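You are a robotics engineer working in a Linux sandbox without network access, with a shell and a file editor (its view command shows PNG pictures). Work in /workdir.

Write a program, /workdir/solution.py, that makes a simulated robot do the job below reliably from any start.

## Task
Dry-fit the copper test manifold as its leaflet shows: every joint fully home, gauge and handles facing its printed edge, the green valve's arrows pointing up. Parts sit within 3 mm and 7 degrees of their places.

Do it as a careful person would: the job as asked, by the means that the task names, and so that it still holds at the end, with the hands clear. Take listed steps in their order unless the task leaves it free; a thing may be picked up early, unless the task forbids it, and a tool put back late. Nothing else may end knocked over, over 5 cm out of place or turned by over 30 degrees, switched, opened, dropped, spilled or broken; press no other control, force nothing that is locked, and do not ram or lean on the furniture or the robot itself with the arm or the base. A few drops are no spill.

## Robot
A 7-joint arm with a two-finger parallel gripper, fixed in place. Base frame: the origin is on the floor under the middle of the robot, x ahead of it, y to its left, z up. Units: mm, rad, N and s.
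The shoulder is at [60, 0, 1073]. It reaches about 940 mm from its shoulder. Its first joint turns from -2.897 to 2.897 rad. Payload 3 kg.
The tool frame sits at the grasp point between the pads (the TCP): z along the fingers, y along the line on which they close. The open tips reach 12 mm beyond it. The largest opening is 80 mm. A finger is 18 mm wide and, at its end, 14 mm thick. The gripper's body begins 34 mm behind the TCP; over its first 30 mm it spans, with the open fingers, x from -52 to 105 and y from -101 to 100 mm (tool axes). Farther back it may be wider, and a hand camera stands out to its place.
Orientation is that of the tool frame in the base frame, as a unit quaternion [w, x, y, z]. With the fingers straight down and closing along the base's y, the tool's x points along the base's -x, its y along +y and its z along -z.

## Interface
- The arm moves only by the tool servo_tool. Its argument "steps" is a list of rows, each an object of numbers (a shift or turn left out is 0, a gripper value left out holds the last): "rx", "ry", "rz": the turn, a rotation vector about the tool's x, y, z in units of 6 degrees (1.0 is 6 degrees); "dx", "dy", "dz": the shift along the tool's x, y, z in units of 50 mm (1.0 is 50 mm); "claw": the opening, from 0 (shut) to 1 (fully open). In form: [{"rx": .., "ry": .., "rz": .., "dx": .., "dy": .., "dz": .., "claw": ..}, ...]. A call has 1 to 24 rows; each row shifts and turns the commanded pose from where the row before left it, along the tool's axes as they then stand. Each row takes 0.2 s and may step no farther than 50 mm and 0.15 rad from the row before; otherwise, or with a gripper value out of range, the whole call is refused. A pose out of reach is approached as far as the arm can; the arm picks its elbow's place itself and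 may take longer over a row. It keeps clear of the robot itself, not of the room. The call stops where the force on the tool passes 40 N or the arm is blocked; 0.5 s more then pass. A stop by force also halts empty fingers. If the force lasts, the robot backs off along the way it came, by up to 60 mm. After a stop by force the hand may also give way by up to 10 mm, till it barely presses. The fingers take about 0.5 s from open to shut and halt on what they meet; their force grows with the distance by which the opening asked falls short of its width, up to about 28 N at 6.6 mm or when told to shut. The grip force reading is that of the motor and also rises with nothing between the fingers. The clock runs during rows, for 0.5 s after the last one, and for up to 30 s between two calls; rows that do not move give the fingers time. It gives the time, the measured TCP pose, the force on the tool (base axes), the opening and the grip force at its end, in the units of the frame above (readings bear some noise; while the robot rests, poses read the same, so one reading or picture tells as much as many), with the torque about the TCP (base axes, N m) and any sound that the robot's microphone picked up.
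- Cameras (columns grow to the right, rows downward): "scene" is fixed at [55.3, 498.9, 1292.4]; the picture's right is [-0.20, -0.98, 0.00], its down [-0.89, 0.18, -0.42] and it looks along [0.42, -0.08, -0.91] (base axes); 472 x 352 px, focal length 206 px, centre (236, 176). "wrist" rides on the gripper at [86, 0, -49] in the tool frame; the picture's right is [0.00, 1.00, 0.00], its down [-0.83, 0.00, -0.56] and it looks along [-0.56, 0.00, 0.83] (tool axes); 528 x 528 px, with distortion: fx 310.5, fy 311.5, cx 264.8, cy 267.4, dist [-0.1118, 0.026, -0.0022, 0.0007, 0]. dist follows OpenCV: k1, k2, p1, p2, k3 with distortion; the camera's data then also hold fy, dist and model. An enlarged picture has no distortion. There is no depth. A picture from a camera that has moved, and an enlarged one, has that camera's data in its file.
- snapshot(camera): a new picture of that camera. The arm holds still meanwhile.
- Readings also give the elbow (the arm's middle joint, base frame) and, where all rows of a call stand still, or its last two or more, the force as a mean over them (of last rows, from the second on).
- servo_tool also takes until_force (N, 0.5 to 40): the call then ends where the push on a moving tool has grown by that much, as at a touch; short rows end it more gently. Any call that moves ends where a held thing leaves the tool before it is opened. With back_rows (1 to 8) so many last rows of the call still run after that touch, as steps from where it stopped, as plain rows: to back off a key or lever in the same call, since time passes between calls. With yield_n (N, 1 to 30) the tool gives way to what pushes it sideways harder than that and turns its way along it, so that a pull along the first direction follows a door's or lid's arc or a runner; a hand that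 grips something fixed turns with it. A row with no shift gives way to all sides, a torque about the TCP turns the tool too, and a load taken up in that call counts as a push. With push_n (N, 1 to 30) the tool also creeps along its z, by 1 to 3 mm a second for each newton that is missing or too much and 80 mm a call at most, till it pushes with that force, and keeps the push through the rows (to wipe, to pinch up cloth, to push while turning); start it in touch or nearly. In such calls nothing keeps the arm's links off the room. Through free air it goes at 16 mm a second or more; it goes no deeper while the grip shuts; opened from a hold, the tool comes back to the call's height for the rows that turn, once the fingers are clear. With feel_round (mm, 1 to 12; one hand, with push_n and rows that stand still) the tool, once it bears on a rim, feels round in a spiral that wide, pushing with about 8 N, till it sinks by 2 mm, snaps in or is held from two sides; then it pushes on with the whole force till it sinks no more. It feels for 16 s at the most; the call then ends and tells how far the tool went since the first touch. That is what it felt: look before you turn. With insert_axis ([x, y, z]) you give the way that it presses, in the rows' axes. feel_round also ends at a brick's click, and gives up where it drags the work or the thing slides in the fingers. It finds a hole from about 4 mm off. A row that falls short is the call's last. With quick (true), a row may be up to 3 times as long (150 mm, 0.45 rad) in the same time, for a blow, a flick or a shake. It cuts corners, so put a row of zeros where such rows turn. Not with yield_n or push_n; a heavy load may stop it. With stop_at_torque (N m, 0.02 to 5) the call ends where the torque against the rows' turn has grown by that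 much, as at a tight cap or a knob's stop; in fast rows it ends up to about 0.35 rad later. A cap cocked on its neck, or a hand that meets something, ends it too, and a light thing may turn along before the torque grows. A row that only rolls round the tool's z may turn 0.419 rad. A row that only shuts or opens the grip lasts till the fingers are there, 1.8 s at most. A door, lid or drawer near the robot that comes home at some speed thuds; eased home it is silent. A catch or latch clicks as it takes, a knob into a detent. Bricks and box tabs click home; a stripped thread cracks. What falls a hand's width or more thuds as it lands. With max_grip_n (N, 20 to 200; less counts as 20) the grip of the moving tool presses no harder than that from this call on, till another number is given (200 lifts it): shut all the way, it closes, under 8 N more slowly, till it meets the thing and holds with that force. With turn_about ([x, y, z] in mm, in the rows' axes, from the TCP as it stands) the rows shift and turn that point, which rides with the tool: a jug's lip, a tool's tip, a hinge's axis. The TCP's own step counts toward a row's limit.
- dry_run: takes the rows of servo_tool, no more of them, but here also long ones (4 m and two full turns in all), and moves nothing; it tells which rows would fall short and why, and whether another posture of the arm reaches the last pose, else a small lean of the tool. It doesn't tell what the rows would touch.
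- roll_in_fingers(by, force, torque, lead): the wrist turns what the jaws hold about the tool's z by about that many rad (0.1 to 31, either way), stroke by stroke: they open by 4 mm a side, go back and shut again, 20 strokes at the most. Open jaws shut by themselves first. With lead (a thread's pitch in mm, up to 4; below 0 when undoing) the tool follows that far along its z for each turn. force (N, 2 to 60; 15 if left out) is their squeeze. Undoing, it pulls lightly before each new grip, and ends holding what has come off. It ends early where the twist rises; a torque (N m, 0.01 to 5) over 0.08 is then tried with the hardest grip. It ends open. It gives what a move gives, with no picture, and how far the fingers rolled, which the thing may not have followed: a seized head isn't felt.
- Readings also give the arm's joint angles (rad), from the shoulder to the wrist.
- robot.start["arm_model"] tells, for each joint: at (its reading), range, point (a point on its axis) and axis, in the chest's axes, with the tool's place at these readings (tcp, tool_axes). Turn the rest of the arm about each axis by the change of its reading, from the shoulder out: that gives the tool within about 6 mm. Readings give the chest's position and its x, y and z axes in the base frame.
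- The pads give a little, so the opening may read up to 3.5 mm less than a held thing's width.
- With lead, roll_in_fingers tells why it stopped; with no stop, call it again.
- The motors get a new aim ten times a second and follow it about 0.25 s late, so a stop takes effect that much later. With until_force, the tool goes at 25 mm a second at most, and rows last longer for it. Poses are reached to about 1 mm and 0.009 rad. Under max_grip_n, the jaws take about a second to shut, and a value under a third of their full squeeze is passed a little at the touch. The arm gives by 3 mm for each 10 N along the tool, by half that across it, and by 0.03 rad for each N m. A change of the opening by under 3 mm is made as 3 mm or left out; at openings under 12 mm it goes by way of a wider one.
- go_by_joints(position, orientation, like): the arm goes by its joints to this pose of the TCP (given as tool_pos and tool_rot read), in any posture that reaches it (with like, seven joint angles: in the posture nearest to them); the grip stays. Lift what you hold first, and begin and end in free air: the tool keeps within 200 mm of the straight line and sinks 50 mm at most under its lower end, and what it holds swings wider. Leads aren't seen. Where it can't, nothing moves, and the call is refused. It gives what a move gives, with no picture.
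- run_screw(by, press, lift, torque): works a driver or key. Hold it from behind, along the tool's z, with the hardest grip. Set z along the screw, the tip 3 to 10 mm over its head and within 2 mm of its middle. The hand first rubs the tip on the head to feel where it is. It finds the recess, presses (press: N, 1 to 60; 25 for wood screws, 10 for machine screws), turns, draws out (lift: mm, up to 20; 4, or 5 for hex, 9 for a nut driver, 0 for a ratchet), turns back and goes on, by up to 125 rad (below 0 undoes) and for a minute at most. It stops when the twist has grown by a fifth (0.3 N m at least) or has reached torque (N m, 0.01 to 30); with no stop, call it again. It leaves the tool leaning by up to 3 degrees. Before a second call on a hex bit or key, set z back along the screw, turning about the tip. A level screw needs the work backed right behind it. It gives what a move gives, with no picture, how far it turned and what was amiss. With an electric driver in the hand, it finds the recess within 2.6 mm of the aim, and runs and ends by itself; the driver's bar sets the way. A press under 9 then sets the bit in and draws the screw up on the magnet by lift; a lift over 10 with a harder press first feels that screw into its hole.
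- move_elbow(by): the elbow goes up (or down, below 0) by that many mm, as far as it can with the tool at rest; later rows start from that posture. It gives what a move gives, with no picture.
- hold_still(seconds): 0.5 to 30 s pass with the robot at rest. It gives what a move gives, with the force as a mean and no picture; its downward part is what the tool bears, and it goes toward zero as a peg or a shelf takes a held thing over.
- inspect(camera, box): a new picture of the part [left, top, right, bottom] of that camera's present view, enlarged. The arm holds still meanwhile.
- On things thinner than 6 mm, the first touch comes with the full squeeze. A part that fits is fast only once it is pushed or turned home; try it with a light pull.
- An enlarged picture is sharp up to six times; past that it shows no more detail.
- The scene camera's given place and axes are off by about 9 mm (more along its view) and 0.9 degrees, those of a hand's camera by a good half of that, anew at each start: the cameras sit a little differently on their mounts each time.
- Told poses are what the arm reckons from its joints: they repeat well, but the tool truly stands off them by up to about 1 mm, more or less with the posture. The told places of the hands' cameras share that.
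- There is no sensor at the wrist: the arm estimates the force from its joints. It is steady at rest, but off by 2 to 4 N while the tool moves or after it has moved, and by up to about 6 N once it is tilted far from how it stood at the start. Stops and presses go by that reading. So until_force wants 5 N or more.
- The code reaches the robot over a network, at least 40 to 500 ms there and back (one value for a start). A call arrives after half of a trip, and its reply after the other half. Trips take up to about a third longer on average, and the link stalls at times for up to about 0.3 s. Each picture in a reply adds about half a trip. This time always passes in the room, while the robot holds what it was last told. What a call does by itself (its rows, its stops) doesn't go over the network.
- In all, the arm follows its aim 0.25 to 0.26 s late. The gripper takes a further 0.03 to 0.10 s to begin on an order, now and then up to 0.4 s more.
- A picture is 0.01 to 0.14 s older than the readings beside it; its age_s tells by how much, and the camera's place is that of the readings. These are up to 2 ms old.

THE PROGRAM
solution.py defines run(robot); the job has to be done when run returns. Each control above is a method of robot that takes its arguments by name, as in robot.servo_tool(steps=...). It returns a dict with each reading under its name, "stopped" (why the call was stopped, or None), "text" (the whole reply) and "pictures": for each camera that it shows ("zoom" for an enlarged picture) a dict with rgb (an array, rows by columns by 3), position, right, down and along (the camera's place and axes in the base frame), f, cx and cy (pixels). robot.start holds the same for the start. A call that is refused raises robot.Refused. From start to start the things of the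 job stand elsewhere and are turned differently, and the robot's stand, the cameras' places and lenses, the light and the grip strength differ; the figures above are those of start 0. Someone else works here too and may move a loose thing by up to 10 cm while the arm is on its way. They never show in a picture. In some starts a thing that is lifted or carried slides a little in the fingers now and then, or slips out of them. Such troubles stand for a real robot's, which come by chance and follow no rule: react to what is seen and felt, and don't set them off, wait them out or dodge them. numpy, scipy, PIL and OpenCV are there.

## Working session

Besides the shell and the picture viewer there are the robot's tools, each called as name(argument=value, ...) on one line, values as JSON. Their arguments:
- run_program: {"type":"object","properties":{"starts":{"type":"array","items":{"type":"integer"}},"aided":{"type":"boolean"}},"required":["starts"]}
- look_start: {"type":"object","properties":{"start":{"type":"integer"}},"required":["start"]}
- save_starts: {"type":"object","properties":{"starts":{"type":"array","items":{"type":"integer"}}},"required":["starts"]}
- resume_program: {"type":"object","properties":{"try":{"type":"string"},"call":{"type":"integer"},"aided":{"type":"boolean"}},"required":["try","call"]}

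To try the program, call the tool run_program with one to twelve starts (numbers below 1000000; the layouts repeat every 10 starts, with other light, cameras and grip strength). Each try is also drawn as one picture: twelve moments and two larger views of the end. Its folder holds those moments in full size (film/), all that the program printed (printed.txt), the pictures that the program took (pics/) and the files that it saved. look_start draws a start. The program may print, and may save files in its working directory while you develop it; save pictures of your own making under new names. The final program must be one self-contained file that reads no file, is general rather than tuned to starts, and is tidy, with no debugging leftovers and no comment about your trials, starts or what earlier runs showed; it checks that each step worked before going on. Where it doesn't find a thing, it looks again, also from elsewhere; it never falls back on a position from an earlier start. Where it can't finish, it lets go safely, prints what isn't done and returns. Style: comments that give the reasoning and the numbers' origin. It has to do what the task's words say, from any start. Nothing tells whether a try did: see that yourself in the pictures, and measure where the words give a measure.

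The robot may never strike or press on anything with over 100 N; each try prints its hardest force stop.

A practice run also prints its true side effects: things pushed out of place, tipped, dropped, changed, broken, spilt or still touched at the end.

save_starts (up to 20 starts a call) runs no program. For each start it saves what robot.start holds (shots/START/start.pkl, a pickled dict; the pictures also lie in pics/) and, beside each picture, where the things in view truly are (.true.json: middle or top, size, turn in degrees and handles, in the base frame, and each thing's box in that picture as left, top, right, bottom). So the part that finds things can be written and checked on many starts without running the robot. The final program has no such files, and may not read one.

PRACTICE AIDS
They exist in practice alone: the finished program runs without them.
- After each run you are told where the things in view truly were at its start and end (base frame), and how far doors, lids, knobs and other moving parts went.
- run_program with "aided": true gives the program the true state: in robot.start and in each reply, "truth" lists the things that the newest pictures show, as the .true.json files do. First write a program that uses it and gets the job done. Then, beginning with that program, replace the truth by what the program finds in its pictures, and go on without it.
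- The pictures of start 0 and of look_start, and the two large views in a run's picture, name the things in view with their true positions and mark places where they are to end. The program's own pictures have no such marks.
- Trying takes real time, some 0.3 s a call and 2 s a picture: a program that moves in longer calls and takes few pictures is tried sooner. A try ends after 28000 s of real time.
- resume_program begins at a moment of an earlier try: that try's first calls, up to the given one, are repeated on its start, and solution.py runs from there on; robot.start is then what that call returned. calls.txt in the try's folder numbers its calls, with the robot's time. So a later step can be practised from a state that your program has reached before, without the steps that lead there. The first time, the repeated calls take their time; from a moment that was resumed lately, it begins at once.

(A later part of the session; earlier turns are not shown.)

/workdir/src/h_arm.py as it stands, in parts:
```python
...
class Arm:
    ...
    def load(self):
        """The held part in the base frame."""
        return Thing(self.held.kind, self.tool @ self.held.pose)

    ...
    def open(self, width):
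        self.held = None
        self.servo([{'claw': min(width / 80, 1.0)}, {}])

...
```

```bash
cd /workdir; grep -v "# dev$" src/f_scene.py
```

```text
# ----------------------------------------------------------------------------- the scene

# How far polishing may shift and turn a thing:
FREE = np.array([3, 3, 3, 0.1, 0.1, 0.1])                   # a loose part
RESTING = np.array([2, 2, 0.1, 0.02, 0.02, 0.05])           # one whose height is known
SEATED = np.array([2, 2, 3, 0.03, 0.03, 0.1])               # one in its joint
SWAYING = np.array([1.5, 1.5, 1e-3, 0.005, 0.005, 0.02])    # one that has been checked there
FLAT = np.array([6, 6, 1e-3, 1e-5, 1e-5, 0.03])             # furniture on the bench
# The colours to seek, the rarest first, and the parts that each may belong to.
MARKS = {BLUE: [COCK], RED: [WHEEL], GREEN: [CHECK], BLACK: [GAUGE], COPPER: [SHORT, MEDIUM, LONG, BEND],
         BRASS: [CHECK, TAIL, SILENCER, GAUGE], TAN: [SILENCER]}


def find_manifold(views):
    """The manifold among the copper that the views agree on, at any usual bench height."""
    sheets = [Evidence(view.resized(0.4), []) for view in views]
    low = np.array([-700, -900, 700])
    field = volume(sheets, [COPPER], np.eye(4), low, (1000, 1000, 830), 7)[0]
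    seeds = np.array([point for _, point in peaks(field, np.eye(4), low, 7, 0.15)[:60]])
    if len(seeds) == 0:
        return None
    guesses = guesses_at(MANIFOLD, COPPER, seeds, any_heading(12000))
    found, _ = search(MANIFOLD, sheets, guesses, free=[1, 1, 1, 0, 0, 1], keep=64)
    manifold = Thing(MANIFOLD, found)
    seen, right = np.sum([sheet.tally(manifold) for sheet in sheets], 0)
    return manifold if seen > 1.5 and right > 0.4 * seen else None


def bench_tint(views):
    """The commonest tint of the pictures, which is that of the grey bench."""
    tints = np.vstack([view.tint()[::4, ::4].reshape(-1, 2) for view in views])
    counts, *bins = np.histogram2d(*tints.T, 60, [[-0.15, 0.15]] * 2)
    best = np.unravel_index(ndimage.gaussian_filter(counts, 1.5).argmax(), counts.shape)
    return np.array([edges[i:i + 2].mean() for edges, i in zip(bins, best)])


def pad_edges(opening):
    """The edges of the black pads' backs in the tool's frame, measured in enlarged pictures."""
    x, near, far = 8.35, -5.62, 10.11
    lines = np.array([[(x, 3, far), (x, 8.5, far)], [(-x, 3, near), (-x, 7.1, near)],
                      [(x, 9.5, near + 1), (x, 9.5, far - 1)], [(1 - x, 8.09, near), (x - 1, 8.09, near)]])
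    lines = np.vstack([(lines + Y * opening / 2) * [1, side, 1] for side in (1, -1)])
    points = [np.linspace(a, b, int(np.linalg.norm(b - a) / 0.6)) for a, b in lines]
    return np.vstack(points), np.vstack([np.tile(unit(p[-1] - p[0]), (len(p), 1)) for p in points])


def calibrate(camera, manifold, views, pad_views):
    """Finds how the camera really sits on the hand, together with the manifold's pose: seen from
    many sides the manifold must stay in one place, and the pads must be where the hand has them."""
    def place(x):
        return pose(rot(Z * x[9]) @ manifold.pose[:3, :3], manifold.pose[:3, 3] + x[6:9])

    def sight(view):
        outline = outline_in(view, MANIFOLD, [], 5)
        return Sight(view, lambda x: outline(place(x)), lambda x: inverse(view.told @ motion(x)) @ place(x))

    # The mount is off by some 5 mm and half a degree, at times by twice that. Other things' edges can
    # then hold the fit in a false place, where half as many are met; it's begun again from elsewhere.
    prior, fits = np.array([6, 6, 6, 0.012, 0.012, 0.012, 15, 15, 10, 0.05]), []
    views = [view for view in views if view.sees(manifold.skin(20)).mean() > 0.3]
    sights = [sight(view) for view in views]
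    while len(fits) < 20 and not any(met > 0.62 for _, met in fits):
        x = RANDOM.normal(0, 0.6 * prior) * bool(fits) * (np.arange(10) < 9)
        for _ in range(4):
            x, met = align(sights, x, prior, (12, 8, 5, 3), within=1.5)
        fits.append((x, met))
    x, _ = max(fits, key=lambda fit: fit[1])
    pads = [Sight(view, lambda x, view=view: pad_edges(view.opening), lambda x: inverse(camera.in_tool @ motion(x)))
            for view in pad_views]
    for more, spreads in (([], (3, 2, 1, 0.6)), (pads, (2, 1.2, 0.6, 0.3))):
        camera.error = motion(x)
        x, met = align([sight(view) for view in views] + more, x, prior, spreads)
    camera.error = motion(x)
    return Thing(MANIFOLD, place(x), met)


def in_plain_sight(points, thing, view, known):
    """For points on a thing: one where the view shows them, zero where something is in front of it."""
    free = (view.clear() > 0) & (view.render(known)[0] > apply(inverse(view.pose), thing.centre)[2])
    return sample(free.astype(np.float32), view.project(points))


def dial_vote(gauge, views, known):
    """Below zero if the gauge's dial is where its back is thought to be. A dial in shade is as grey
    as a gleaming back, but it has print: its grey varies by five levels or more, the back's by under one."""
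    x, z = np.meshgrid(*[np.arange(-14, 14.1, 0.5)] * 2)
    vote = 0.0
    for view, side in product(views, (-1, 1)):
        view = view.around(gauge.centre, 45, min(view.scale(gauge.centre), 2.0))
        points = apply(gauge.pose, np.dstack([x, 0 * x + 11 * side, z + 55]))
        facing = side * unit(view.eye - gauge.centre) @ gauge.pose[:3, 1]
        if facing > 0.2 and in_plain_sight(points, gauge, view, known).mean() > 0.9:
            grey = sample(view.rgb, view.project(points)).mean(2)
            printed = np.median(np.abs(ndimage.gaussian_filter(grey, 1.4) - ndimage.gaussian_filter(grey, 6))) > 2
            vote += facing * (-side if printed else side)
    return vote


def arrow_vote(valve, views, known):
    """Above zero if the arrows on the check valve's green band point along its z, below zero if
    against it. Going along an arrow, its white widens all at once and then tapers to the tip."""
    height, turn = np.linspace(21, 37, 33), np.linspace(0, 2 * np.pi, 144, endpoint=False)
    out = np.column_stack([np.cos(turn), np.sin(turn), 0 * turn])
    points = apply(valve.pose, 13 * out + height[:, None, None] * Z)
    white = weight = np.zeros(points.shape[:2])
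    for view in views:
        view = view.around(valve.centre, 25, min(view.scale(valve.centre), 4.0))
        facing = np.sum(unit(view.eye - points) * (out @ valve.pose[:3, :3].T), -1)
        trust = np.maximum(facing - 0.3, 0) ** 2 * in_plain_sight(points, valve, view, known)
        white = white + trust * ramp(sample(view.tint()[..., 0], view.project(points)), -0.6, -0.2)
        weight = weight + trust
    profile = (white.sum(1) / np.maximum(weight.sum(1), 1e-6))
    rise = np.diff(profile)
    return np.sum(rise[2:-2] ** 3) / max(np.sum(np.abs(rise[2:-2]) ** 3), 1e-9)


def in_hand(held, view, known):
    """How a part really sits in the hand (a pose in the tool's frame). The pads hold it square to
    themselves, but it may have slid between them, or swivelled. One picture tells little of
    depth, and a false swivel can make up for small errors of the model, or hide the faint edges.
    So a changed pose has to be clearly better, by edges that were a whole millimetre off, and
    edges that it hides count as missed."""
    kind, tool, down = held.kind, view.tool, -view.tool[2, :3] * (X + Z)
    options, outline = [], outline_in(view, kind, [], 1.5)
    expected = max(len(outline(tool @ held.pose)[0]), 1)

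    def consider(start, handicap):
        found = polish(Thing(kind, start), [view], [], [1.2, 0.6, 1.5, 0.015, 0.025, 0.03], (2, 1, 0.5), tool, within=1)
        shown = min(len(outline(found.pose)[0]) / expected, 1) if handicap else 1
        options.append((found.merit * shown - handicap, found))

    # The grip itself may be off by a millimetre or two, which shows only across the line of sight.
    for miss in (0, 1.5, -1.5, 3.5, -3.5):
        consider(tool @ pose(p=miss * view.camera.in_tool[:3, 1]) @ held.pose, 0.007 * miss ** 2)
    for slide, swivel in [*product((-4, 3, 6, 10, 15), [0]), *product((0, 4, 9), (0.12, -0.12, 0.3, -0.3))]:
        consider(tool @ pose(rot(Y * swivel), slide * down) @ held.pose, 0.03 + 0.004 * abs(slide) + 0.2 * abs(swivel))
    if max(option[0] for option in options) < 0.75:
        # It may have swung far round; its colours tell roughly where to.
        sheet = Evidence(view.around(tool[:3, 3], 2 * kind.shape.reach + 15, 1.5), known)
        swivels, slides = RANDOM.uniform(-1.7, 1.7, (6000, 1)), RANDOM.normal(0, 5, (6000, 3))
        guesses = tool @ pose(rot(Y * swivels), slides * (X + Z) + 2 * Z) @ pose(p=-2 * Z) @ held.pose
        for guess in guesses[np.argsort(-sheet.score(kind, guesses, 1.3))[:20]]:
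            consider(guess, 0.1)
    _, best = max(options, key=lambda option: option[0])
    return Thing(kind, inverse(tool) @ best.pose, best.merit)


def on_joint(part, views, known):
    """How a fitted part really sits: it may stand high in its joint, or be turned any way."""
    kind = part.kind
    sheets = [Evidence(view.around(part.centre, kind.shape.reach * 1.6 + 10, 1.2), known) for view in views]
    turns = np.eye(3) if kind is BEND else any_heading(500)
    guesses = pose(turns @ part.pose[:3, :3], part.pose[:3, 3] + np.outer(RANDOM.uniform(-8, JOINT, 500), Z))
    found, _ = search(kind, sheets, guesses, free=[0.5, 0.5, 1, 0.2, 0.2, 1])
    options = [polish(Thing(kind, T), views, known, SEATED, (2, 1.2, 0.6)) for T in (part.pose, found)]
    scores = [support(option, sheets) * option.merit for option in options]
    seen = options[int(scores[1] > 1.05 * scores[0])]
    if kind is GAUGE and dial_vote(seen, views, known) < 0:
        return polish(Thing(kind, seen.pose @ kind.flip(Z)), views, known, SEATED, (2, 1.2, 0.6))
    return seen


class Scene:
    """What is known of the bench: the manifold, the furniture round it, and the parts."""

    def __init__(self, manifold):
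        self.manifold, self.furniture, self.loose, self.fitted = manifold, [], [], {}
        self.sound = set()                  # the slots whose parts were right when last looked at
        self.places = np.zeros((0, 3))      # points of the bench top, well inside its edges

    @property
    def bench(self):
        return self.manifold.pose[2, 3]

    def things(self, *without):
        things = [self.manifold, *self.furniture, *self.fitted.values(), *self.loose]
        return [thing for thing in things if thing not in without]

    def forget(self, part):
        self.loose = [thing for thing in self.loose if thing is not part]
        self.fitted = {slot: thing for slot, thing in self.fitted.items() if thing is not part}
        self.sound &= set(self.fitted)

    def slot_of(self, part):
        return next((slot for slot, thing in self.fitted.items() if thing is part), None)

    def wanted(self, kind):
        return sum(slot.kind is kind and slot not in self.fitted for slot in SLOTS)

    def remoteness(self, point):
        return np.linalg.norm((self.places - point)[:, :2], axis=1).min(initial=np.inf)

    def credible(self, part):
        """Off the bench, where tools lie about, a find has to match well before it's touched."""
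        return part.merit > 0.58 or self.remoteness(part.centre) < 75

    def needed(self):
        """The loose parts that the empty slots call for: of each kind, those that matched best."""
        parts = sorted(filter(self.credible, self.loose), key=lambda part: -part.merit)
        return [part for i, part in enumerate(parts)
                if sum(other.kind is part.kind for other in parts[:i]) < self.wanted(part.kind)]

    def missing(self):
        """The kinds of which too few parts are known, each as often as it's short."""
        wanted = Counter(slot.kind for slot in SLOTS if slot not in self.fitted)
        return wanted - Counter(part.kind for part in self.needed())

    def local(self, points):
        return apply(inverse(self.manifold.pose), points)

    def off_row(self, points):
        """The level distance from the row of sockets."""
        x, y = np.moveaxis(self.local(points), -1, 0)[:2]
        return np.hypot(np.maximum(np.abs(x) - SOCKETS[-1], 0), y)

    def find_furniture(self, views):
        """The board at each end of the manifold and the leaflet behind it; they're in the hand's
        way and hide parts."""
        small, boards = [view.resized(0.4) for view in views], (PIPE_BOARD, FITTINGS_BOARD)
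        for kinds, low, high in ((boards, (-520, -300, 18), (-100, 200, 30)), (boards, (100, -300, 18), (520, 200, 30)),
                                 ((LEAFLET,), (-350, 100, 20), (350, 280, 100))):
            kind, sheets = kinds[0], (Evidence(view, self.things()) for view in small)
            field = volume(sheets, [kind.mark], self.manifold.pose, low, high, 10)[0]
            seeds = apply(self.manifold.pose, low + np.argwhere(field > 0.25)[:, ::-1] * 10)
            if len(seeds) < 30:
                continue
            sheets = [Evidence(view, self.things()) for view in small if view.sees(seeds).mean() > 0.1]
            # All three stand roughly square to the manifold.
            turns = rot(np.outer(RANDOM.uniform(-0.6, 0.6, 3000), Z)) @ self.manifold.pose[:3, :3]
            guesses = guesses_at(kind, kind.mark, seeds, turns)
            guesses[:, 2, 3] = self.bench
            # The wall behind the bench is the colour of paper too.
            found, score = search(kind, sheets, guesses,
                                  lambda _, T: 1e4 * np.maximum(self.local(T[:, :3, 3])[:, 1] - high[1], 0),
                                  free=[1, 1, 0, 0, 0, 1], keep=32)
            # The boards differ only in what stands on them, which takes the full pictures to see.
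            options = [polish(Thing(kind, found @ pose(rot(Z * turn))), views, self.things(), FLAT, (5, 2, 1))
                       for kind in kinds for turn in ([0, np.pi] if kinds is boards else [0])]
            if score <= 0:
                continue
            # A board's top edge may be taken for its foot. That holds the fit some 6 mm off, where the
            # pegs don't tell which way round it stands. So it's begun again from beside the best
            # place, and turned round, for as long as that helps.
            best, before = max(options, key=lambda option: option.merit), 0.0
            while best.merit > before + 0.02:
                options = [polish(Thing(best.kind, best.pose @ change), views, self.things(), FLAT, (3, 2, 1))
                           for change in (*pose(p=6 * np.array([0 * X, X, -X, Y, -Y])), pose(rot(Z * np.pi)))]
                best, before = max([best, *options], key=lambda option: option.merit), best.merit
            self.furniture.append(best)

    def map_bench(self, views):
        """Finds where the bench is, by its plain grey; the floor and the next table are tinted."""
        x, y = np.meshgrid(np.arange(-620, 621, 10), np.arange(-420, 321, 10))
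        points = apply(self.manifold.pose, np.dstack([x, y, 0 * x]))
        seen = grey = 0
        for view in (view.resized(0.4) for view in views):
            bare = (view.clear() > 0) & np.isinf(view.render(self.things())[0])
            plain = bare & (np.linalg.norm(view.tint(), axis=2) < 0.07) & (view.rgb.max(2) > 50)
            uv = view.project(points)
            seen, grey = seen + sample(bare.astype(np.float32), uv), grey + sample(plain.astype(np.float32), uv)
        bench = ((seen > 0.9) & (grey > 0.5 * seen)) | (gap(points, self.things()) < 25)
        regions, _ = ndimage.label(ndimage.distance_transform_edt(np.pad(bench, 1))[1:-1, 1:-1] * 10 > 55)
        self.places = points[regions == regions[(x == 0) & (y == 0)]]

    def rested(self, part, views, known):
        """A part that is seen about on the bench is really on it; that fixes its distance better
        than two views do. It may still lie on something thin, or dip into a seam."""
        clearance = part.skin(3)[:, 2].min() - self.bench
        if abs(clearance) > 4:
            return part
        snapped = polish(Thing(part.kind, shifted(part.pose, -Z * clearance)), views, known, RESTING, (2, 1))
        return snapped if snapped.merit > 0.9 * part.merit else part

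    def identify(self, seed, colour, views):
        """The part that best explains the colour at the seed, or None if none fits."""
        kinds, known = [kind for kind in MARKS[colour] if self.wanted(kind)], self.things()
        views = sorted((v for v in views if v.sees(seed)), key=lambda v: -v.scale(seed))[:6]
        radius = max(kind.shape.reach for kind in kinds) * 1.6 + 10
        sheets = [Evidence(view.around(seed, radius, 0.9), known) for view in views]
        gains = [sample(sheet.gain[colour], sheet.view.project(seed + 3 * CUBE)).max() for sheet in sheets]
        if len(views) < 2 or np.mean(gains) < 0.15:
            return None
        # The leaflet bears nothing, though it shows pictures of pipes.
        near = [t for t in known if t.distance(seed) < radius and t.kind is not LEAFLET]

        def unrest(kind, poses):
            """A part doesn't reach into other things, nor float, nor is it a second skin of one."""
            points = apply(poses, kind.probes)
            gaps = gap(points, near)
            least = np.minimum(gaps, points[..., 2] - self.bench).min(1)
            return (60 * np.maximum(-2.5 - least, 0) + 12 * np.clip(least - 3, 0, 30)
                    + 900 * ramp((gaps < 1).mean(1), 0.55, 0.8))

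        options = []
        for kind in kinds:
            # Parts mostly stand or lie level, so most of the guesses do.
            level = rot(np.outer(RANDOM.integers(4, size=300), X) * np.pi / 2) @ rot(
                np.outer(RANDOM.integers(4, size=300), Z) * np.pi / 2)
            turns = np.vstack([any_heading(300) @ kind.standing, any_heading(300) @ level,
                               Rotation.random(400, random_state=RANDOM).as_matrix()])
            options.append((kind, *search(kind, sheets, guesses_at(kind, colour, [seed], turns), unrest)))
        best = max(score for *_, score in options)
        if best < 60:
            return None
        # Turned end for end or back to front a part covers nearly the same pixels, and so do the
        # small brass parts among each other; fine edges have to decide between these.
        options = [(kind, T) for kind, T, score in options if score > 0.75 * best]
        options += [(kind, search(kind, sheets, (T @ kind.flip(axis))[None], unrest, keep=1)[0]) for kind, T in options
                    for axis in {TAIL: [X], SILENCER: [X], GAUGE: [Z], BEND: [X]}.get(kind, [])]
        things = [polish(Thing(kind, T), views, known, FREE, (2, 1)) for kind, T in options]
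        scores = [support(thing, sheets) - unrest(thing.kind, thing.pose[None])[0] for thing in things]
        # In a close call, a kind that is still short is likelier than one of which all parts are known.
        odds = [score * t.merit * (1 if t.kind in self.missing() else 0.85) for score, t in zip(scores, things)]
        thing = self.rested(things[np.argmax(odds)], views, known)
        seen, right = np.sum([sheet.tally(thing) for sheet in sheets], 0)
        thing.merit *= min(right / max(seen, 0.8) / 0.7, 1) * min(max(scores) / 150, 1)
        return thing if thing.merit > 0.4 else None

    def shows(self, thing, views, instead_of=None):
        """How much of the thing the views should show, and what share of that has its colour."""
        reach = thing.kind.shape.reach
        views = [view.around(thing.centre, reach + 5, 0.9) for view in views if view.sees(thing.centre)]
        seen, right = sum((Evidence(view, self.things(thing, instead_of)).tally(thing) for view in views), np.zeros(2))
        return seen, right / max(seen, 1e-3)

    def review(self, views, middle, size):
        """Brings the loose parts up to date in a box of this size, square to the manifold. Each
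        find explains its pixels away, so that nothing is counted twice. Gives the new finds."""
        for thing in list(self.loose):
            seen, right = self.shows(thing, views)
            if seen > 0.8 and right < 0.4:
                self.loose.remove(thing)
        frame, finds, tried = self.manifold.pose, [], []
        low, high = (self.local(middle) + side * np.array(size) / 2 for side in (-1, 1))
        low[2] = max(low[2], 6)
        for _ in range(2):
            sheets = (Evidence(view.resized(min(0.6, 0.7 / view.scale(middle))), self.things()) for view in views)
            before = len(finds)
            for colour, field in zip(MARKS, volume(sheets, list(MARKS), frame, low, high, 4)):
                for _, seed in peaks(field, frame, low, 4, 0.1)[:40] if any(map(self.wanted, MARKS[colour])) else []:
                    if gap(seed, self.things()) < 4 or any(
                            c == colour and np.linalg.norm(seed - p) < 20 for c, p in tried):
                        continue
                    found = self.identify(seed, colour, views)
                    if found:
                        finds.append(found)
                        self.loose.append(found)
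                    else:
                        tried.append((colour, seed))
            if len(finds) == before:
                break
        return finds
```

```bash
cd /workdir; cp solution.py dev/bak/final_056.py; cp -r src dev/bak/src_056; grep -n "log(\|trace(\|# dev\|open('" solution.py | grep -v "np.log(" | head; grep -n "def by_joints" -A22 solution.py
```

```text
1978:    def by_joints(self, goal, posture):
1979-        """Goes to a pose by the joints, if the robot finds a way; tells whether it did."""
1980-        x, y, z, w = Rotation.from_matrix(goal[:3, :3]).as_quat().tolist()
1981-        try:
1982-            self.call(self.robot.go_by_joints, position=goal[:3, 3].tolist(), orientation=[w, x, y, z],
1983-                      like=posture.tolist())
1984-        except Refusal:
1985-            return False
1986-        if self.now['stopped']:
1987-            raise Mishap(f"the arm was stopped on its way ({self.now['stopped']})")
1988-        return True
1989-
1990-    def swing(self, goal, posture):
1991-        """Goes to a pose high up by the joints; tells whether it got there. Where the shoulder has to
1992-        unwind, the tool would sag by more than the robot allows, and then it takes short stages."""
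1993-        if self.by_joints(goal, posture):
1994-            return True
1995-        stages = self.chain.stages(self.now['joint angles'], posture)
1996-        return all(map(self.by_joints, [*self.chain.forward(stages)[0], goal], [*stages, posture]))
1997-
1998-    def travel(self, legs):
1999-        """One call for each leg, since the arm cuts the corners within a call."""
2000-        for leg in legs:
```

run_program(starts=[6239,6238,6237,6236,6235])

```text
start 6239: the program ran to its end; ended at 1339 s after 604 calls; force stops 0; side effects: none; picture: runs/056_start6239/film.png
truly, at the start (base frame, mm): short copper riser middle [534.0, 316.0, 774.0], turned 162.0 degrees; blue ball cock middle [390.0, 45.0, 760.0], turned -158.0 degrees; short copper riser middle [403.0, 177.0, 755.0], turned -33.0 degrees; manifold gauge middle [602.0, -24.0, 789.0], turned 124.0 degrees; medium copper riser middle [577.0, 360.0, 785.0], turned -82.0 degrees; wheel valve middle [319.0, -121.0, 757.0], turned 157.0 degrees; hose tail middle [341.0, 358.0, 755.0], turned 13.0 degrees; medium copper riser middle [569.0, 414.0, 785.0], turned -82.0 degrees; check valve middle [469.0, -26.0, 759.0], turned -2.0 degrees; short copper riser middle [313.0, 401.0, 755.0], turned -2.0 degrees; return bend middle [471.0, 587.0, 763.0], turned 149.0 degrees; long copper riser middle [561.0, 469.0, 821.0], turned -82.0 degrees; short copper riser middle [527.0, 32.0, 774.0], turned 89.0 degrees; blue ball cock middle [478.0, -330.0, 760.0], turned 95.0 degrees; short copper riser middle [591.0, 551.0, 755.0], turned -118.0 degrees; air silencer middle [685.0, 73.0, 755.0], turned -89.0 degrees
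truly, at the end (base frame, mm): short copper riser middle [560.0, -30.0, 797.0], turned -180.0 degrees; blue ball cock middle [551.0, 270.0, 834.0], turned -90.0 degrees; short copper riser middle [559.0, 270.0, 871.0], turned 66.0 degrees; manifold gauge middle [559.0, 270.0, 918.0], turned -90.0 degrees; medium copper riser middle [560.0, 195.0, 810.0], turned -160.0 degrees; wheel valve middle [535.0, 195.0, 856.0], turned -90.0 degrees; hose tail middle [557.0, 195.0, 892.0], turned 119.0 degrees; medium copper riser middle [560.0, 120.0, 809.0], turned -118.0 degrees; check valve middle [560.0, 120.0, 858.0], turned 175.0 degrees; short copper riser middle [559.0, -30.0, 871.0], turned -118.0 degrees; return bend middle [560.0, 82.0, 934.0], turned -90.0 degrees; long copper riser middle [560.0, 45.0, 845.0], turned -93.0 degrees; short copper riser middle [560.0, 270.0, 797.0], turned 76.0 degrees; blue ball cock middle [551.0, -30.0, 834.0], turned -91.0 degrees; short copper riser middle [560.0, 120.0, 894.0], turned 41.0 degrees; air silencer middle [559.0, -30.0, 903.0], turned -135.0 degrees
The manifold is dry-fitted and checked.

start 6238: the program ran to its end; ended at 1306 s after 458 calls; force stops 0; side effects: mf check on the floor; picture: runs/056_start6238/film.png
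truly, at the start (base frame, mm): short copper riser middle [742.0, 381.0, 755.0], turned -142.0 degrees; blue ball cock middle [538.0, -258.0, 778.0], turned 99.0 degrees; short copper riser middle [704.0, 348.0, 755.0], turned -133.0 degrees; manifold gauge middle [499.0, -32.0, 770.0], turned -155.0 degrees; medium copper riser middle [645.0, 380.0, 785.0], turned -90.0 degrees; wheel valve middle [697.0, -159.0, 775.0], turned -83.0 degrees; hose tail middle [410.0, 201.0, 755.0], turned -166.0 degrees; medium copper riser middle [645.0, 435.0, 785.0], turned -90.0 degrees; check valve middle [631.0, -320.0, 743.0], turned -152.0 degrees; short copper riser middle [375.0, 286.0, 755.0], turned 49.0 degrees; return bend middle [456.0, 272.0, 763.0], turned -137.0 degrees; long copper riser middle [645.0, 490.0, 821.0], turned -90.0 degrees; short copper riser middle [485.0, 534.0, 755.0], turned -52.0 degrees; blue ball cock middle [364.0, -154.0, 760.0], turned 48.0 degrees; air silencer middle [435.0, -332.0, 755.0], turned 4.0 degrees; fittings board middle [584.0, -182.0, 747.0], turned -84.0 degrees
truly, at the end (base frame, mm): blue ball cock middle [600.0, 270.0, 834.0], turned -90.0 degrees; manifold gauge middle [499.0, -32.0, 770.0], turned -155.0 degrees; wheel valve middle [585.0, 195.0, 856.0], turned -90.0 degrees; hose tail middle [410.0, 201.0, 755.0], turned -166.0 degrees; medium copper riser middle [610.0, 120.0, 809.0], turned -37.0 degrees; short copper riser middle [375.0, 286.0, 755.0], turned 49.0 degrees; return bend middle [456.0, 272.0, 763.0], turned -137.0 degrees; long copper riser middle [610.0, 45.0, 845.0], turned 69.0 degrees; short copper riser middle [485.0, 534.0, 755.0], turned -52.0 degrees; blue ball cock middle [600.0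, -30.0, 834.0], turned -91.0 degrees; air silencer middle [435.0, -332.0, 755.0], turned 4.0 degrees; spring clamp middle [669.0, -450.0, 742.0], turned -20.0 degrees; fittings board middle [584.0, -182.0, 747.0], turned -84.0 degrees; spring housing middle [610.0, -690.0, 794.0], turned -90.0 degrees
Set back: the long riser slipped out of the fingers.
Set back: the check valve slipped out of the fingers.
Stopped, since no check valve can be found.
Not done: the check valve over socket 3, the short riser over socket 1, the short riser over socket 5, the hose tail over socket 2, the short riser over socket 3, the silencer over socket 5, the gauge over socket 1, the return bend over socket 3 and 4.

start 6237: the program ran to its end; ended at 1252 s after 657 calls; force stops 0; side effects: none; picture: runs/056_start6237/film.png
truly, at the start (base frame, mm): short copper riser middle [536.0, 628.0, 755.0], turned -76.0 degrees; blue ball cock middle [567.0, 28.0, 760.0], turned 8.0 degrees; short copper riser middle [435.0, 545.0, 755.0], turned 12.0 degrees; manifold gauge middle [506.0, -66.0, 788.0], turned 91.0 degrees; medium copper riser middle [695.0, 480.0, 785.0], turned -90.0 degrees; wheel valve middle [745.0, 55.0, 757.0], turned 13.0 degrees; hose tail middle [545.0, 426.0, 755.0], turned 143.0 degrees; medium copper riser middle [695.0, 535.0, 785.0], turned -90.0 degrees; check valve middle [721.0, 154.0, 759.0], turned -31.0 degrees; short copper riser middle [676.0, 324.0, 774.0], turned 37.0 degrees; return bend middle [447.0, 308.0, 763.0], turned 167.0 degrees; long copper riser middle [695.0, 590.0, 821.0], turned -90.0 degrees; short copper riser middle [628.0, 314.0, 774.0], turned 178.0 degrees; blue ball cock middle [428.0, 144.0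, 760.0], turned 72.0 degrees; short copper riser middle [749.0, 547.0, 755.0], turned 165.0 degrees; air silencer middle [513.0, -152.0, 773.0], turned 112.0 degrees
truly, at the end (base frame, mm): short copper riser middle [659.0, 70.0, 871.0], turned 22.0 degrees; blue ball cock middle [651.0, 370.0, 834.0], turned -91.0 degrees; short copper riser middle [659.0, 370.0, 871.0], turned 59.0 degrees; manifold gauge middle [658.0, 370.0, 918.0], turned -91.0 degrees; medium copper riser middle [659.0, 295.0, 810.0], turned -19.0 degrees; wheel valve middle [635.0, 295.0, 856.0], turned -90.0 degrees; hose tail middle [657.0, 295.0, 892.0], turned -119.0 degrees; medium copper riser middle [660.0, 220.0, 809.0], turned -48.0 degrees; check valve middle [660.0, 220.0, 858.0], turned 30.0 degrees; return bend middle [660.0, 182.0, 934.0], turned -90.0 degrees; long copper riser middle [660.0, 145.0, 845.0], turned -85.0 degrees; short copper riser middle [660.0, 370.0, 797.0], turned 81.0 degrees; blue ball cock middle [650.0, 70.0, 834.0], turned -90.0 degrees; short copper riser middle [660.0, 220.0, 894.0], turned 90.0 degrees; air silencer middle [658.0, 70.0, 903.0], turned -90.0 degrees; manifold leaflet middle [922.0, 122.0, 863.0], turned -97.0 degrees
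Set back: the fingers did not close on the check valve as planned.
Set back: the silencer slipped out of the fingers.
The manifold is dry-fitted and checked.

start 6236: the program ran to its end; ended at 1423 s after 704 calls; force stops 0; side effects: none; picture: runs/056_start6236/film.png
truly, at the start (base frame, mm): short copper riser middle [45.0, 468.0, 755.0], turned -4.0 degrees; blue ball cock middle [199.0, 365.0, 760.0], turned -72.0 degrees; short copper riser middle [92.0, 511.0, 755.0], turned -60.0 degrees; manifold gauge middle [604.0, 222.0, 788.0], turned 69.0 degrees; medium copper riser middle [230.0, 749.0, 785.0], turned -51.0 degrees; wheel valve middle [538.0, 60.0, 757.0], turned -14.0 degrees; hose tail middle [-12.0, 797.0, 755.0], turned -52.0 degrees; medium copper riser middle [196.0, 792.0, 785.0], turned -51.0 degrees; check valve middle [269.0, 273.0, 759.0], turned -120.0 degrees; short copper riser middle [280.0, 383.0, 755.0], turned 26.0 degrees; return bend middle [45.0, 568.0, 763.0], turned -163.0 degrees; long copper riser middle [162.0, 835.0, 821.0], turned -51.0 degrees; short copper riser middle [92.0, 665.0, 773.0], turned -176.0 degrees; blue ball cock middle [408.0, 285.0, 760.0], turned -23.0 degrees; short copper riser middle [114.0, 829.0, 773.0], turned 0.0 degrees; air silencer middle [319.0, 345.0, 755.0], turned -72.0 degrees
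truly, at the end (base frame, mm): short copper riser middle [240.0, 622.0, 871.0], turned 2.0 degrees; blue ball cock middle [446.0, 404.0, 834.0], turned -44.0 degrees; short copper riser middle [452.0, 410.0, 797.0], turned -107.0 degrees; manifold gauge middle [240.0, 621.0, 918.0], turned -45.0 degrees; medium copper riser middle [293.0, 569.0, 809.0], turned 109.0 degrees; wheel valve middle [275.0, 552.0, 856.0], turned -46.0 degrees; hose tail middle [291.0, 567.0, 892.0], turned 87.0 degrees; medium copper riser middle [346.0, 516.0, 809.0], turned 12.0 degrees; check valve middle [346.0, 516.0, 858.0], turned -4.0 degrees; short copper riser middle [240.0, 622.0, 797.0], turned -72.0 degrees; return bend middle [373.0, 490.0, 934.0], turned -45.0 degrees; long copper riser middle [399.0, 463.0, 845.0], turned -57.0 degrees; short copper riser middle [346.0, 516.0, 894.0], turned 11.0 degrees; blue ball cock middle [234.0, 615.0, 834.0], turned -42.0 degrees; short copper riser middle [452.0, 410.0, 871.0], turned -93.0 degrees; air silencer middle [452.0, 410.0, 903.0], turned 59.0 degrees
Set back: the short riser slipped out of the fingers.
Set back: the ball cock slipped out of the fingers.
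Set back: the short riser slipped out of the fingers.
The manifold is dry-fitted and checked.

start 6235: the program ran to its end; ended at 1304 s after 666 calls; force stops 0; side effects: none; picture: runs/056_start6235/film.png
truly, at the start (base frame, mm): short copper riser middle [115.0, 431.0, 755.0], turned 151.0 degrees; blue ball cock middle [602.0, 275.0, 778.0], turned -134.0 degrees; short copper riser middle [388.0, 598.0, 755.0], turned 110.0 degrees; manifold gauge middle [720.0, 318.0, 770.0], turned 11.0 degrees; medium copper riser middle [274.0, 648.0, 785.0], turned -38.0 degrees; wheel valve middle [395.0, 295.0, 757.0], turned 106.0 degrees; hose tail middle [243.0, 795.0, 755.0], turned 21.0 degrees; medium copper riser middle [231.0, 682.0, 785.0], turned -38.0 degrees; check valve middle [484.0, 262.0, 759.0], turned 81.0 degrees; short copper riser middle [105.0, 702.0, 738.0], turned -129.0 degrees; return bend middle [355.0, 472.0, 782.0], turned -55.0 degrees; long copper riser middle [188.0, 716.0, 821.0], turned -38.0 degrees; short copper riser middle [257.0, 334.0, 755.0], turned 136.0 degrees; blue ball cock middle [296.0, 261.0, 760.0], turned 27.0 degrees; short copper riser middle [298.0, 394.0, 755.0], turned -158.0 degrees; air silencer middle [550.0, 314.0, 774.0], turned -137.0 degrees
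truly, at the end (base frame, mm): short copper riser middle [522.0, 339.0, 871.0], turned 145.0 degrees; blue ball cock middle [304.0, 545.0, 834.0], turned -46.0 degrees; short copper riser middle [311.0, 551.0, 797.0], turned 39.0 degrees; manifold gauge middle [310.0, 551.0, 918.0], turned -45.0 degrees; medium copper riser middle [364.0, 498.0, 810.0], turned -127.0 degrees; wheel valve middle [346.0, 481.0, 856.0], turned -45.0 degrees; hose tail middle [362.0, 496.0, 892.0], turned -177.0 degrees; medium copper riser middle [417.0, 445.0, 809.0], turned -8.0 degrees; check valve middle [417.0, 445.0, 858.0], turned -132.0 degrees; short copper riser middle [417.0, 445.0, 894.0], turned 133.0 degrees; return bend middle [444.0, 419.0, 934.0], turned 135.0 degrees; long copper riser middle [470.0, 392.0, 845.0], turned -24.0 degrees; short copper riser middle [311.0, 551.0, 871.0], turned 53.0 degrees; blue ball cock middle [516.0, 333.0, 834.0], turned -45.0 degrees; short copper riser middle [523.0, 339.0, 797.0], turned -141.0 degrees; air silencer middle [521.0, 339.0, 903.0], turned 55.0 degrees
Set back: the return bend slipped out of the fingers.
The manifold is dry-fitted and checked.
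```

```bash
cd /workdir; export OMP_NUM_THREADS=1 OPENBLAS_NUM_THREADS=1; ls runs/056_start6238/pics/*.png | sed 's/.*\///' | sort -n | tr '\n' ' ' | tail -c 2400; echo; awk '{print $1,$2,$4}' runs/056_start6238/calls.txt | sed -n 270,345p | tr '\n' ';'
```

```text
000_scene.png 000_wrist.png 003_zoom.png 006_zoom.png 009_wrist.png 011_wrist.png 014_wrist.png 017_wrist.png 020_wrist.png 024_wrist.png 027_wrist.png 031_wrist.png 034_wrist.png 036_wrist.png 040_wrist.png 044_wrist.png 047_wrist.png 050_wrist.png 053_wrist.png 055_wrist.png 058_wrist.png 060_wrist.png 065_zoom.png 067_zoom.png 072_zoom.png 081_zoom.png 083_zoom.png 094_zoom.png 096_zoom.png 099_zoom.png 101_zoom.png 107_zoom.png 119_zoom.png 121_zoom.png 130_zoom.png 132_zoom.png 135_zoom.png 137_zoom.png 139_zoom.png 150_zoom.png 153_zoom.png 165_zoom.png 167_zoom.png 169_zoom.png 172_zoom.png 174_zoom.png 186_zoom.png 188_zoom.png 197_zoom.png 199_zoom.png 202_zoom.png 204_zoom.png 206_zoom.png 216_wrist.png 218_wrist.png 221_wrist.png 224_wrist.png 226_zoom.png 228_zoom.png 232_zoom.png 239_zoom.png 241_zoom.png 250_zoom.png 252_zoom.png 254_zoom.png 257_zoom.png 259_zoom.png 268_zoom.png 271_zoom.png 280_zoom.png 282_zoom.png 285_zoom.png 289_zoom.png 291_zoom.png 299_zoom.png 301_zoom.png 310_zoom.png 312_zoom.png 314_zoom.png 317_zoom.png 319_zoom.png 328_zoom.png 330_zoom.png 340_zoom.png 342_zoom.png 348_zoom.png 351_zoom.png 354_zoom.png 364_zoom.png 372_zoom.png 376_zoom.png 378_zoom.png 387_wrist.png 389_wrist.png 393_wrist.png 395_wrist.png 397_zoom.png 399_zoom.png 401_wrist.png 404_wrist.png 407_wrist.png 409_wrist.png 411_wrist.png 413_wrist.png 415_wrist.png 418_wrist.png 420_wrist.png 422_wrist.png 425_wrist.png 427_wrist.png 429_wrist.png 431_wrist.png 434_wrist.png 436_wrist.png 443_wrist.png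 445_wrist.png 448_wrist.png 450_wrist.png 456_wrist.png 460_wrist.png 462_wrist.png 464_wrist.png 466_wrist.png 468_wrist.png 470_wrist.png 473_wrist.png 476_wrist.png 478_wrist.png 480_wrist.png 483_wrist.png 485_wrist.png 488_wrist.png 490_wrist.png 493_wrist.png 496_wrist.png 499_wrist.png 501_wrist.png 503_wrist.png 505_wrist.png 507_wrist.png 509_wrist.png 511_wrist.png 
270 698.9 servo_tool;271 699.4 inspect;272 703.8 servo_tool;273 704.5 inspect;274 713.1 servo_tool;275 713.7 inspect;276 715.8 servo_tool;277 717.7 servo_tool;278 720.1 servo_tool;279 722.1 servo_tool;280 723.5 servo_tool;281 726.1 servo_tool;282 730.4 servo_tool;283 732.2 servo_tool;284 732.8 inspect;285 735.8 servo_tool;286 736.3 inspect;287 739.1 servo_tool;288 740.4 servo_tool;289 744.2 servo_tool;290 745.6 servo_tool;291 747.2 servo_tool;292 749.5 servo_tool;293 751.4 servo_tool;294 753.9 servo_tool;295 754.3 inspect;296 759.0 servo_tool;297 759.6 inspect;298 762.2 servo_tool;299 768.0 servo_tool;300 769.6 servo_tool;301 771.7 servo_tool;302 773.0 servo_tool;303 773.5 inspect;304 779.8 servo_tool;305 781.5 servo_tool;306 782.0 inspect;307 796.9 servo_tool;308 797.4 inspect;309 799.5 servo_tool;310 801.4 servo_tool;311 804.0 servo_tool;312 806.1 servo_tool;313 807.5 servo_tool;314 809.5 servo_tool;315 815.3 servo_tool;316 819.5 servo_tool;317 821.1 servo_tool;318 821.6 inspect;319 824.4 servo_tool;320 827.5 servo_tool;321 829.2 servo_tool;322 831.4 servo_tool;323 833.3 servo_tool;324 838.9 servo_tool;325 839.6 inspect;326 843.1 servo_tool;327 848.4 go_by_joints;328 851.1 servo_tool;329 851.8 inspect;330 857.7 servo_tool;331 858.3 inspect;332 860.3 servo_tool;333 862.4 servo_tool;334 864.8 servo_tool;335 866.9 servo_tool;336 868.3 servo_tool;337 870.3 servo_tool;338 872.1 servo_tool;339 874.9 servo_tool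;340 875.4 snapshot;341 880.6 servo_tool;342 881.1 snapshot;343 887.2 servo_tool;344 890.2 servo_tool;345 890.8 snapshot;
```

View /workdir/runs/056_start6238/film.png

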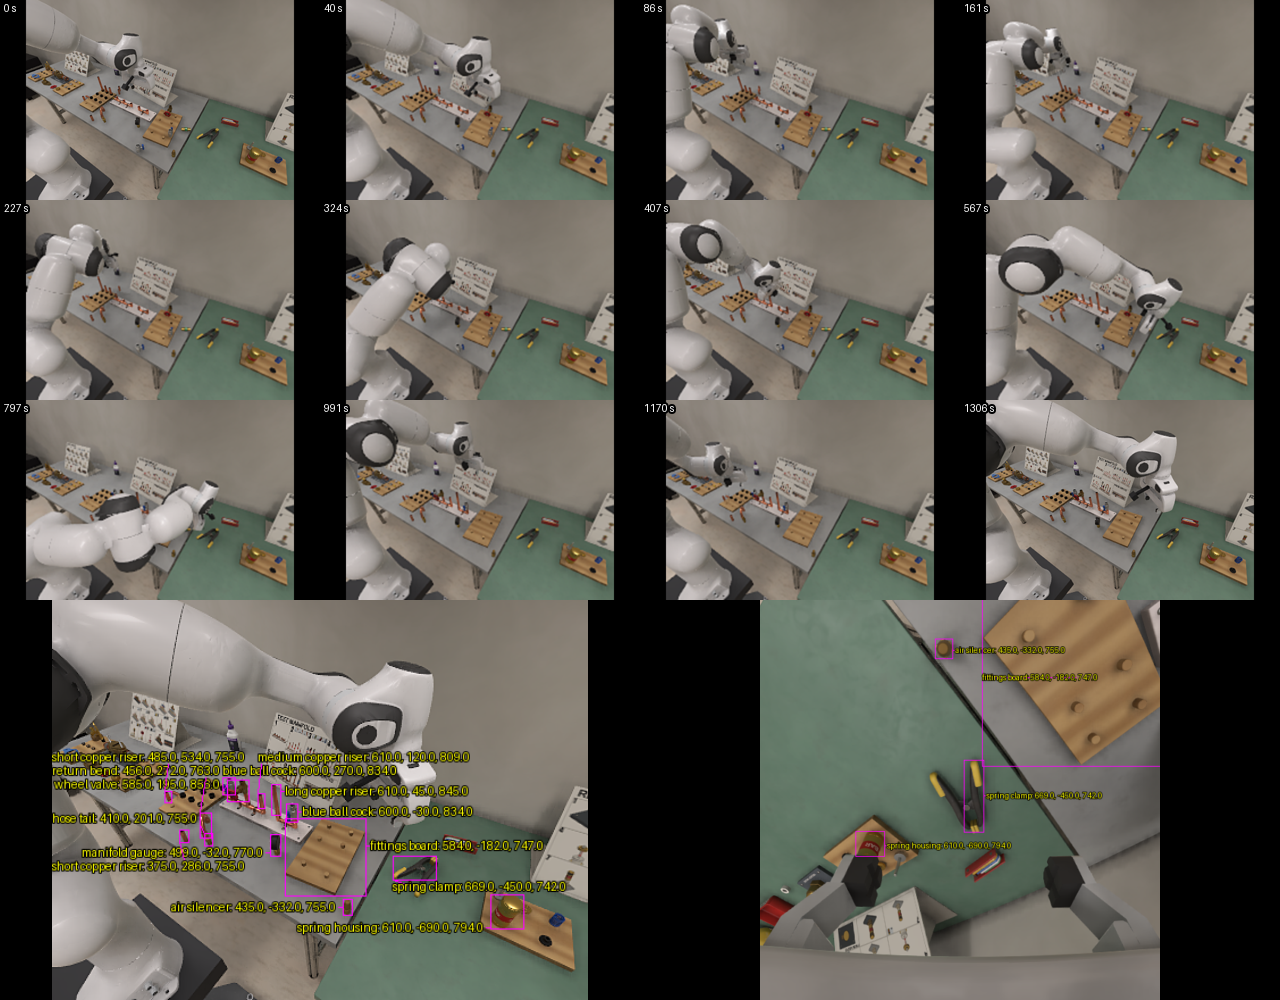

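```bash
cd /workdir; python - <<'EOF'
import cv2,numpy as np,glob,json
ims=[]
for n in (348,351,354,364,372,376,378,387,389,393,395,397):
    f=glob.glob(f'runs/056_start6238/pics/{n}_*.png')[0]
    im=cv2.imread(f); im=cv2.resize(im,(320,320),interpolation=cv2.INTER_AREA)[::-1,::-1].copy()
    j=json.load(open(f[:-4]+'.json')); print(n,np.round(j['position']),np.round(j['along'],2))
    cv2.putText(im,str(n),(4,18),0,0.6,(0,255,255),2); ims.append(im)
cv2.imwrite('view/a.png',np.vstack([np.hstack(ims[i:i+4]) for i in (0,4,8)]))
EOF
```

```text
348 [ 628. -237.  969.] [ 0.01 -0.34 -0.94]
351 [ 634. -507.  891.] [-0.01  0.79 -0.61]
354 [ 694. -437.  847.] [-0.34  0.63 -0.7 ]
364 [ 357. -241.  924.] [ 0.65  0.26 -0.71]
372 [ 353. -156.  985.] [ 0.15 -0.31 -0.94]
376 [ 281. -385.  906.] [ 0.45  0.64 -0.62]
378 [ 334. -198.  896.] [ 0.34 -0.18 -0.92]
387 [ 334. -224. 1156.] [ 0.14 -0.01 -0.99]
389 [ 488. -436. 1087.] [-0.25  0.52 -0.82]
393 [ 408.    2. 1086.] [-0.05 -0.57 -0.82]
395 [ 182. -327. 1088.] [ 0.52  0.25 -0.82]
397 [548. -79. 955.] [ 0.27  0.86 -0.43]
```

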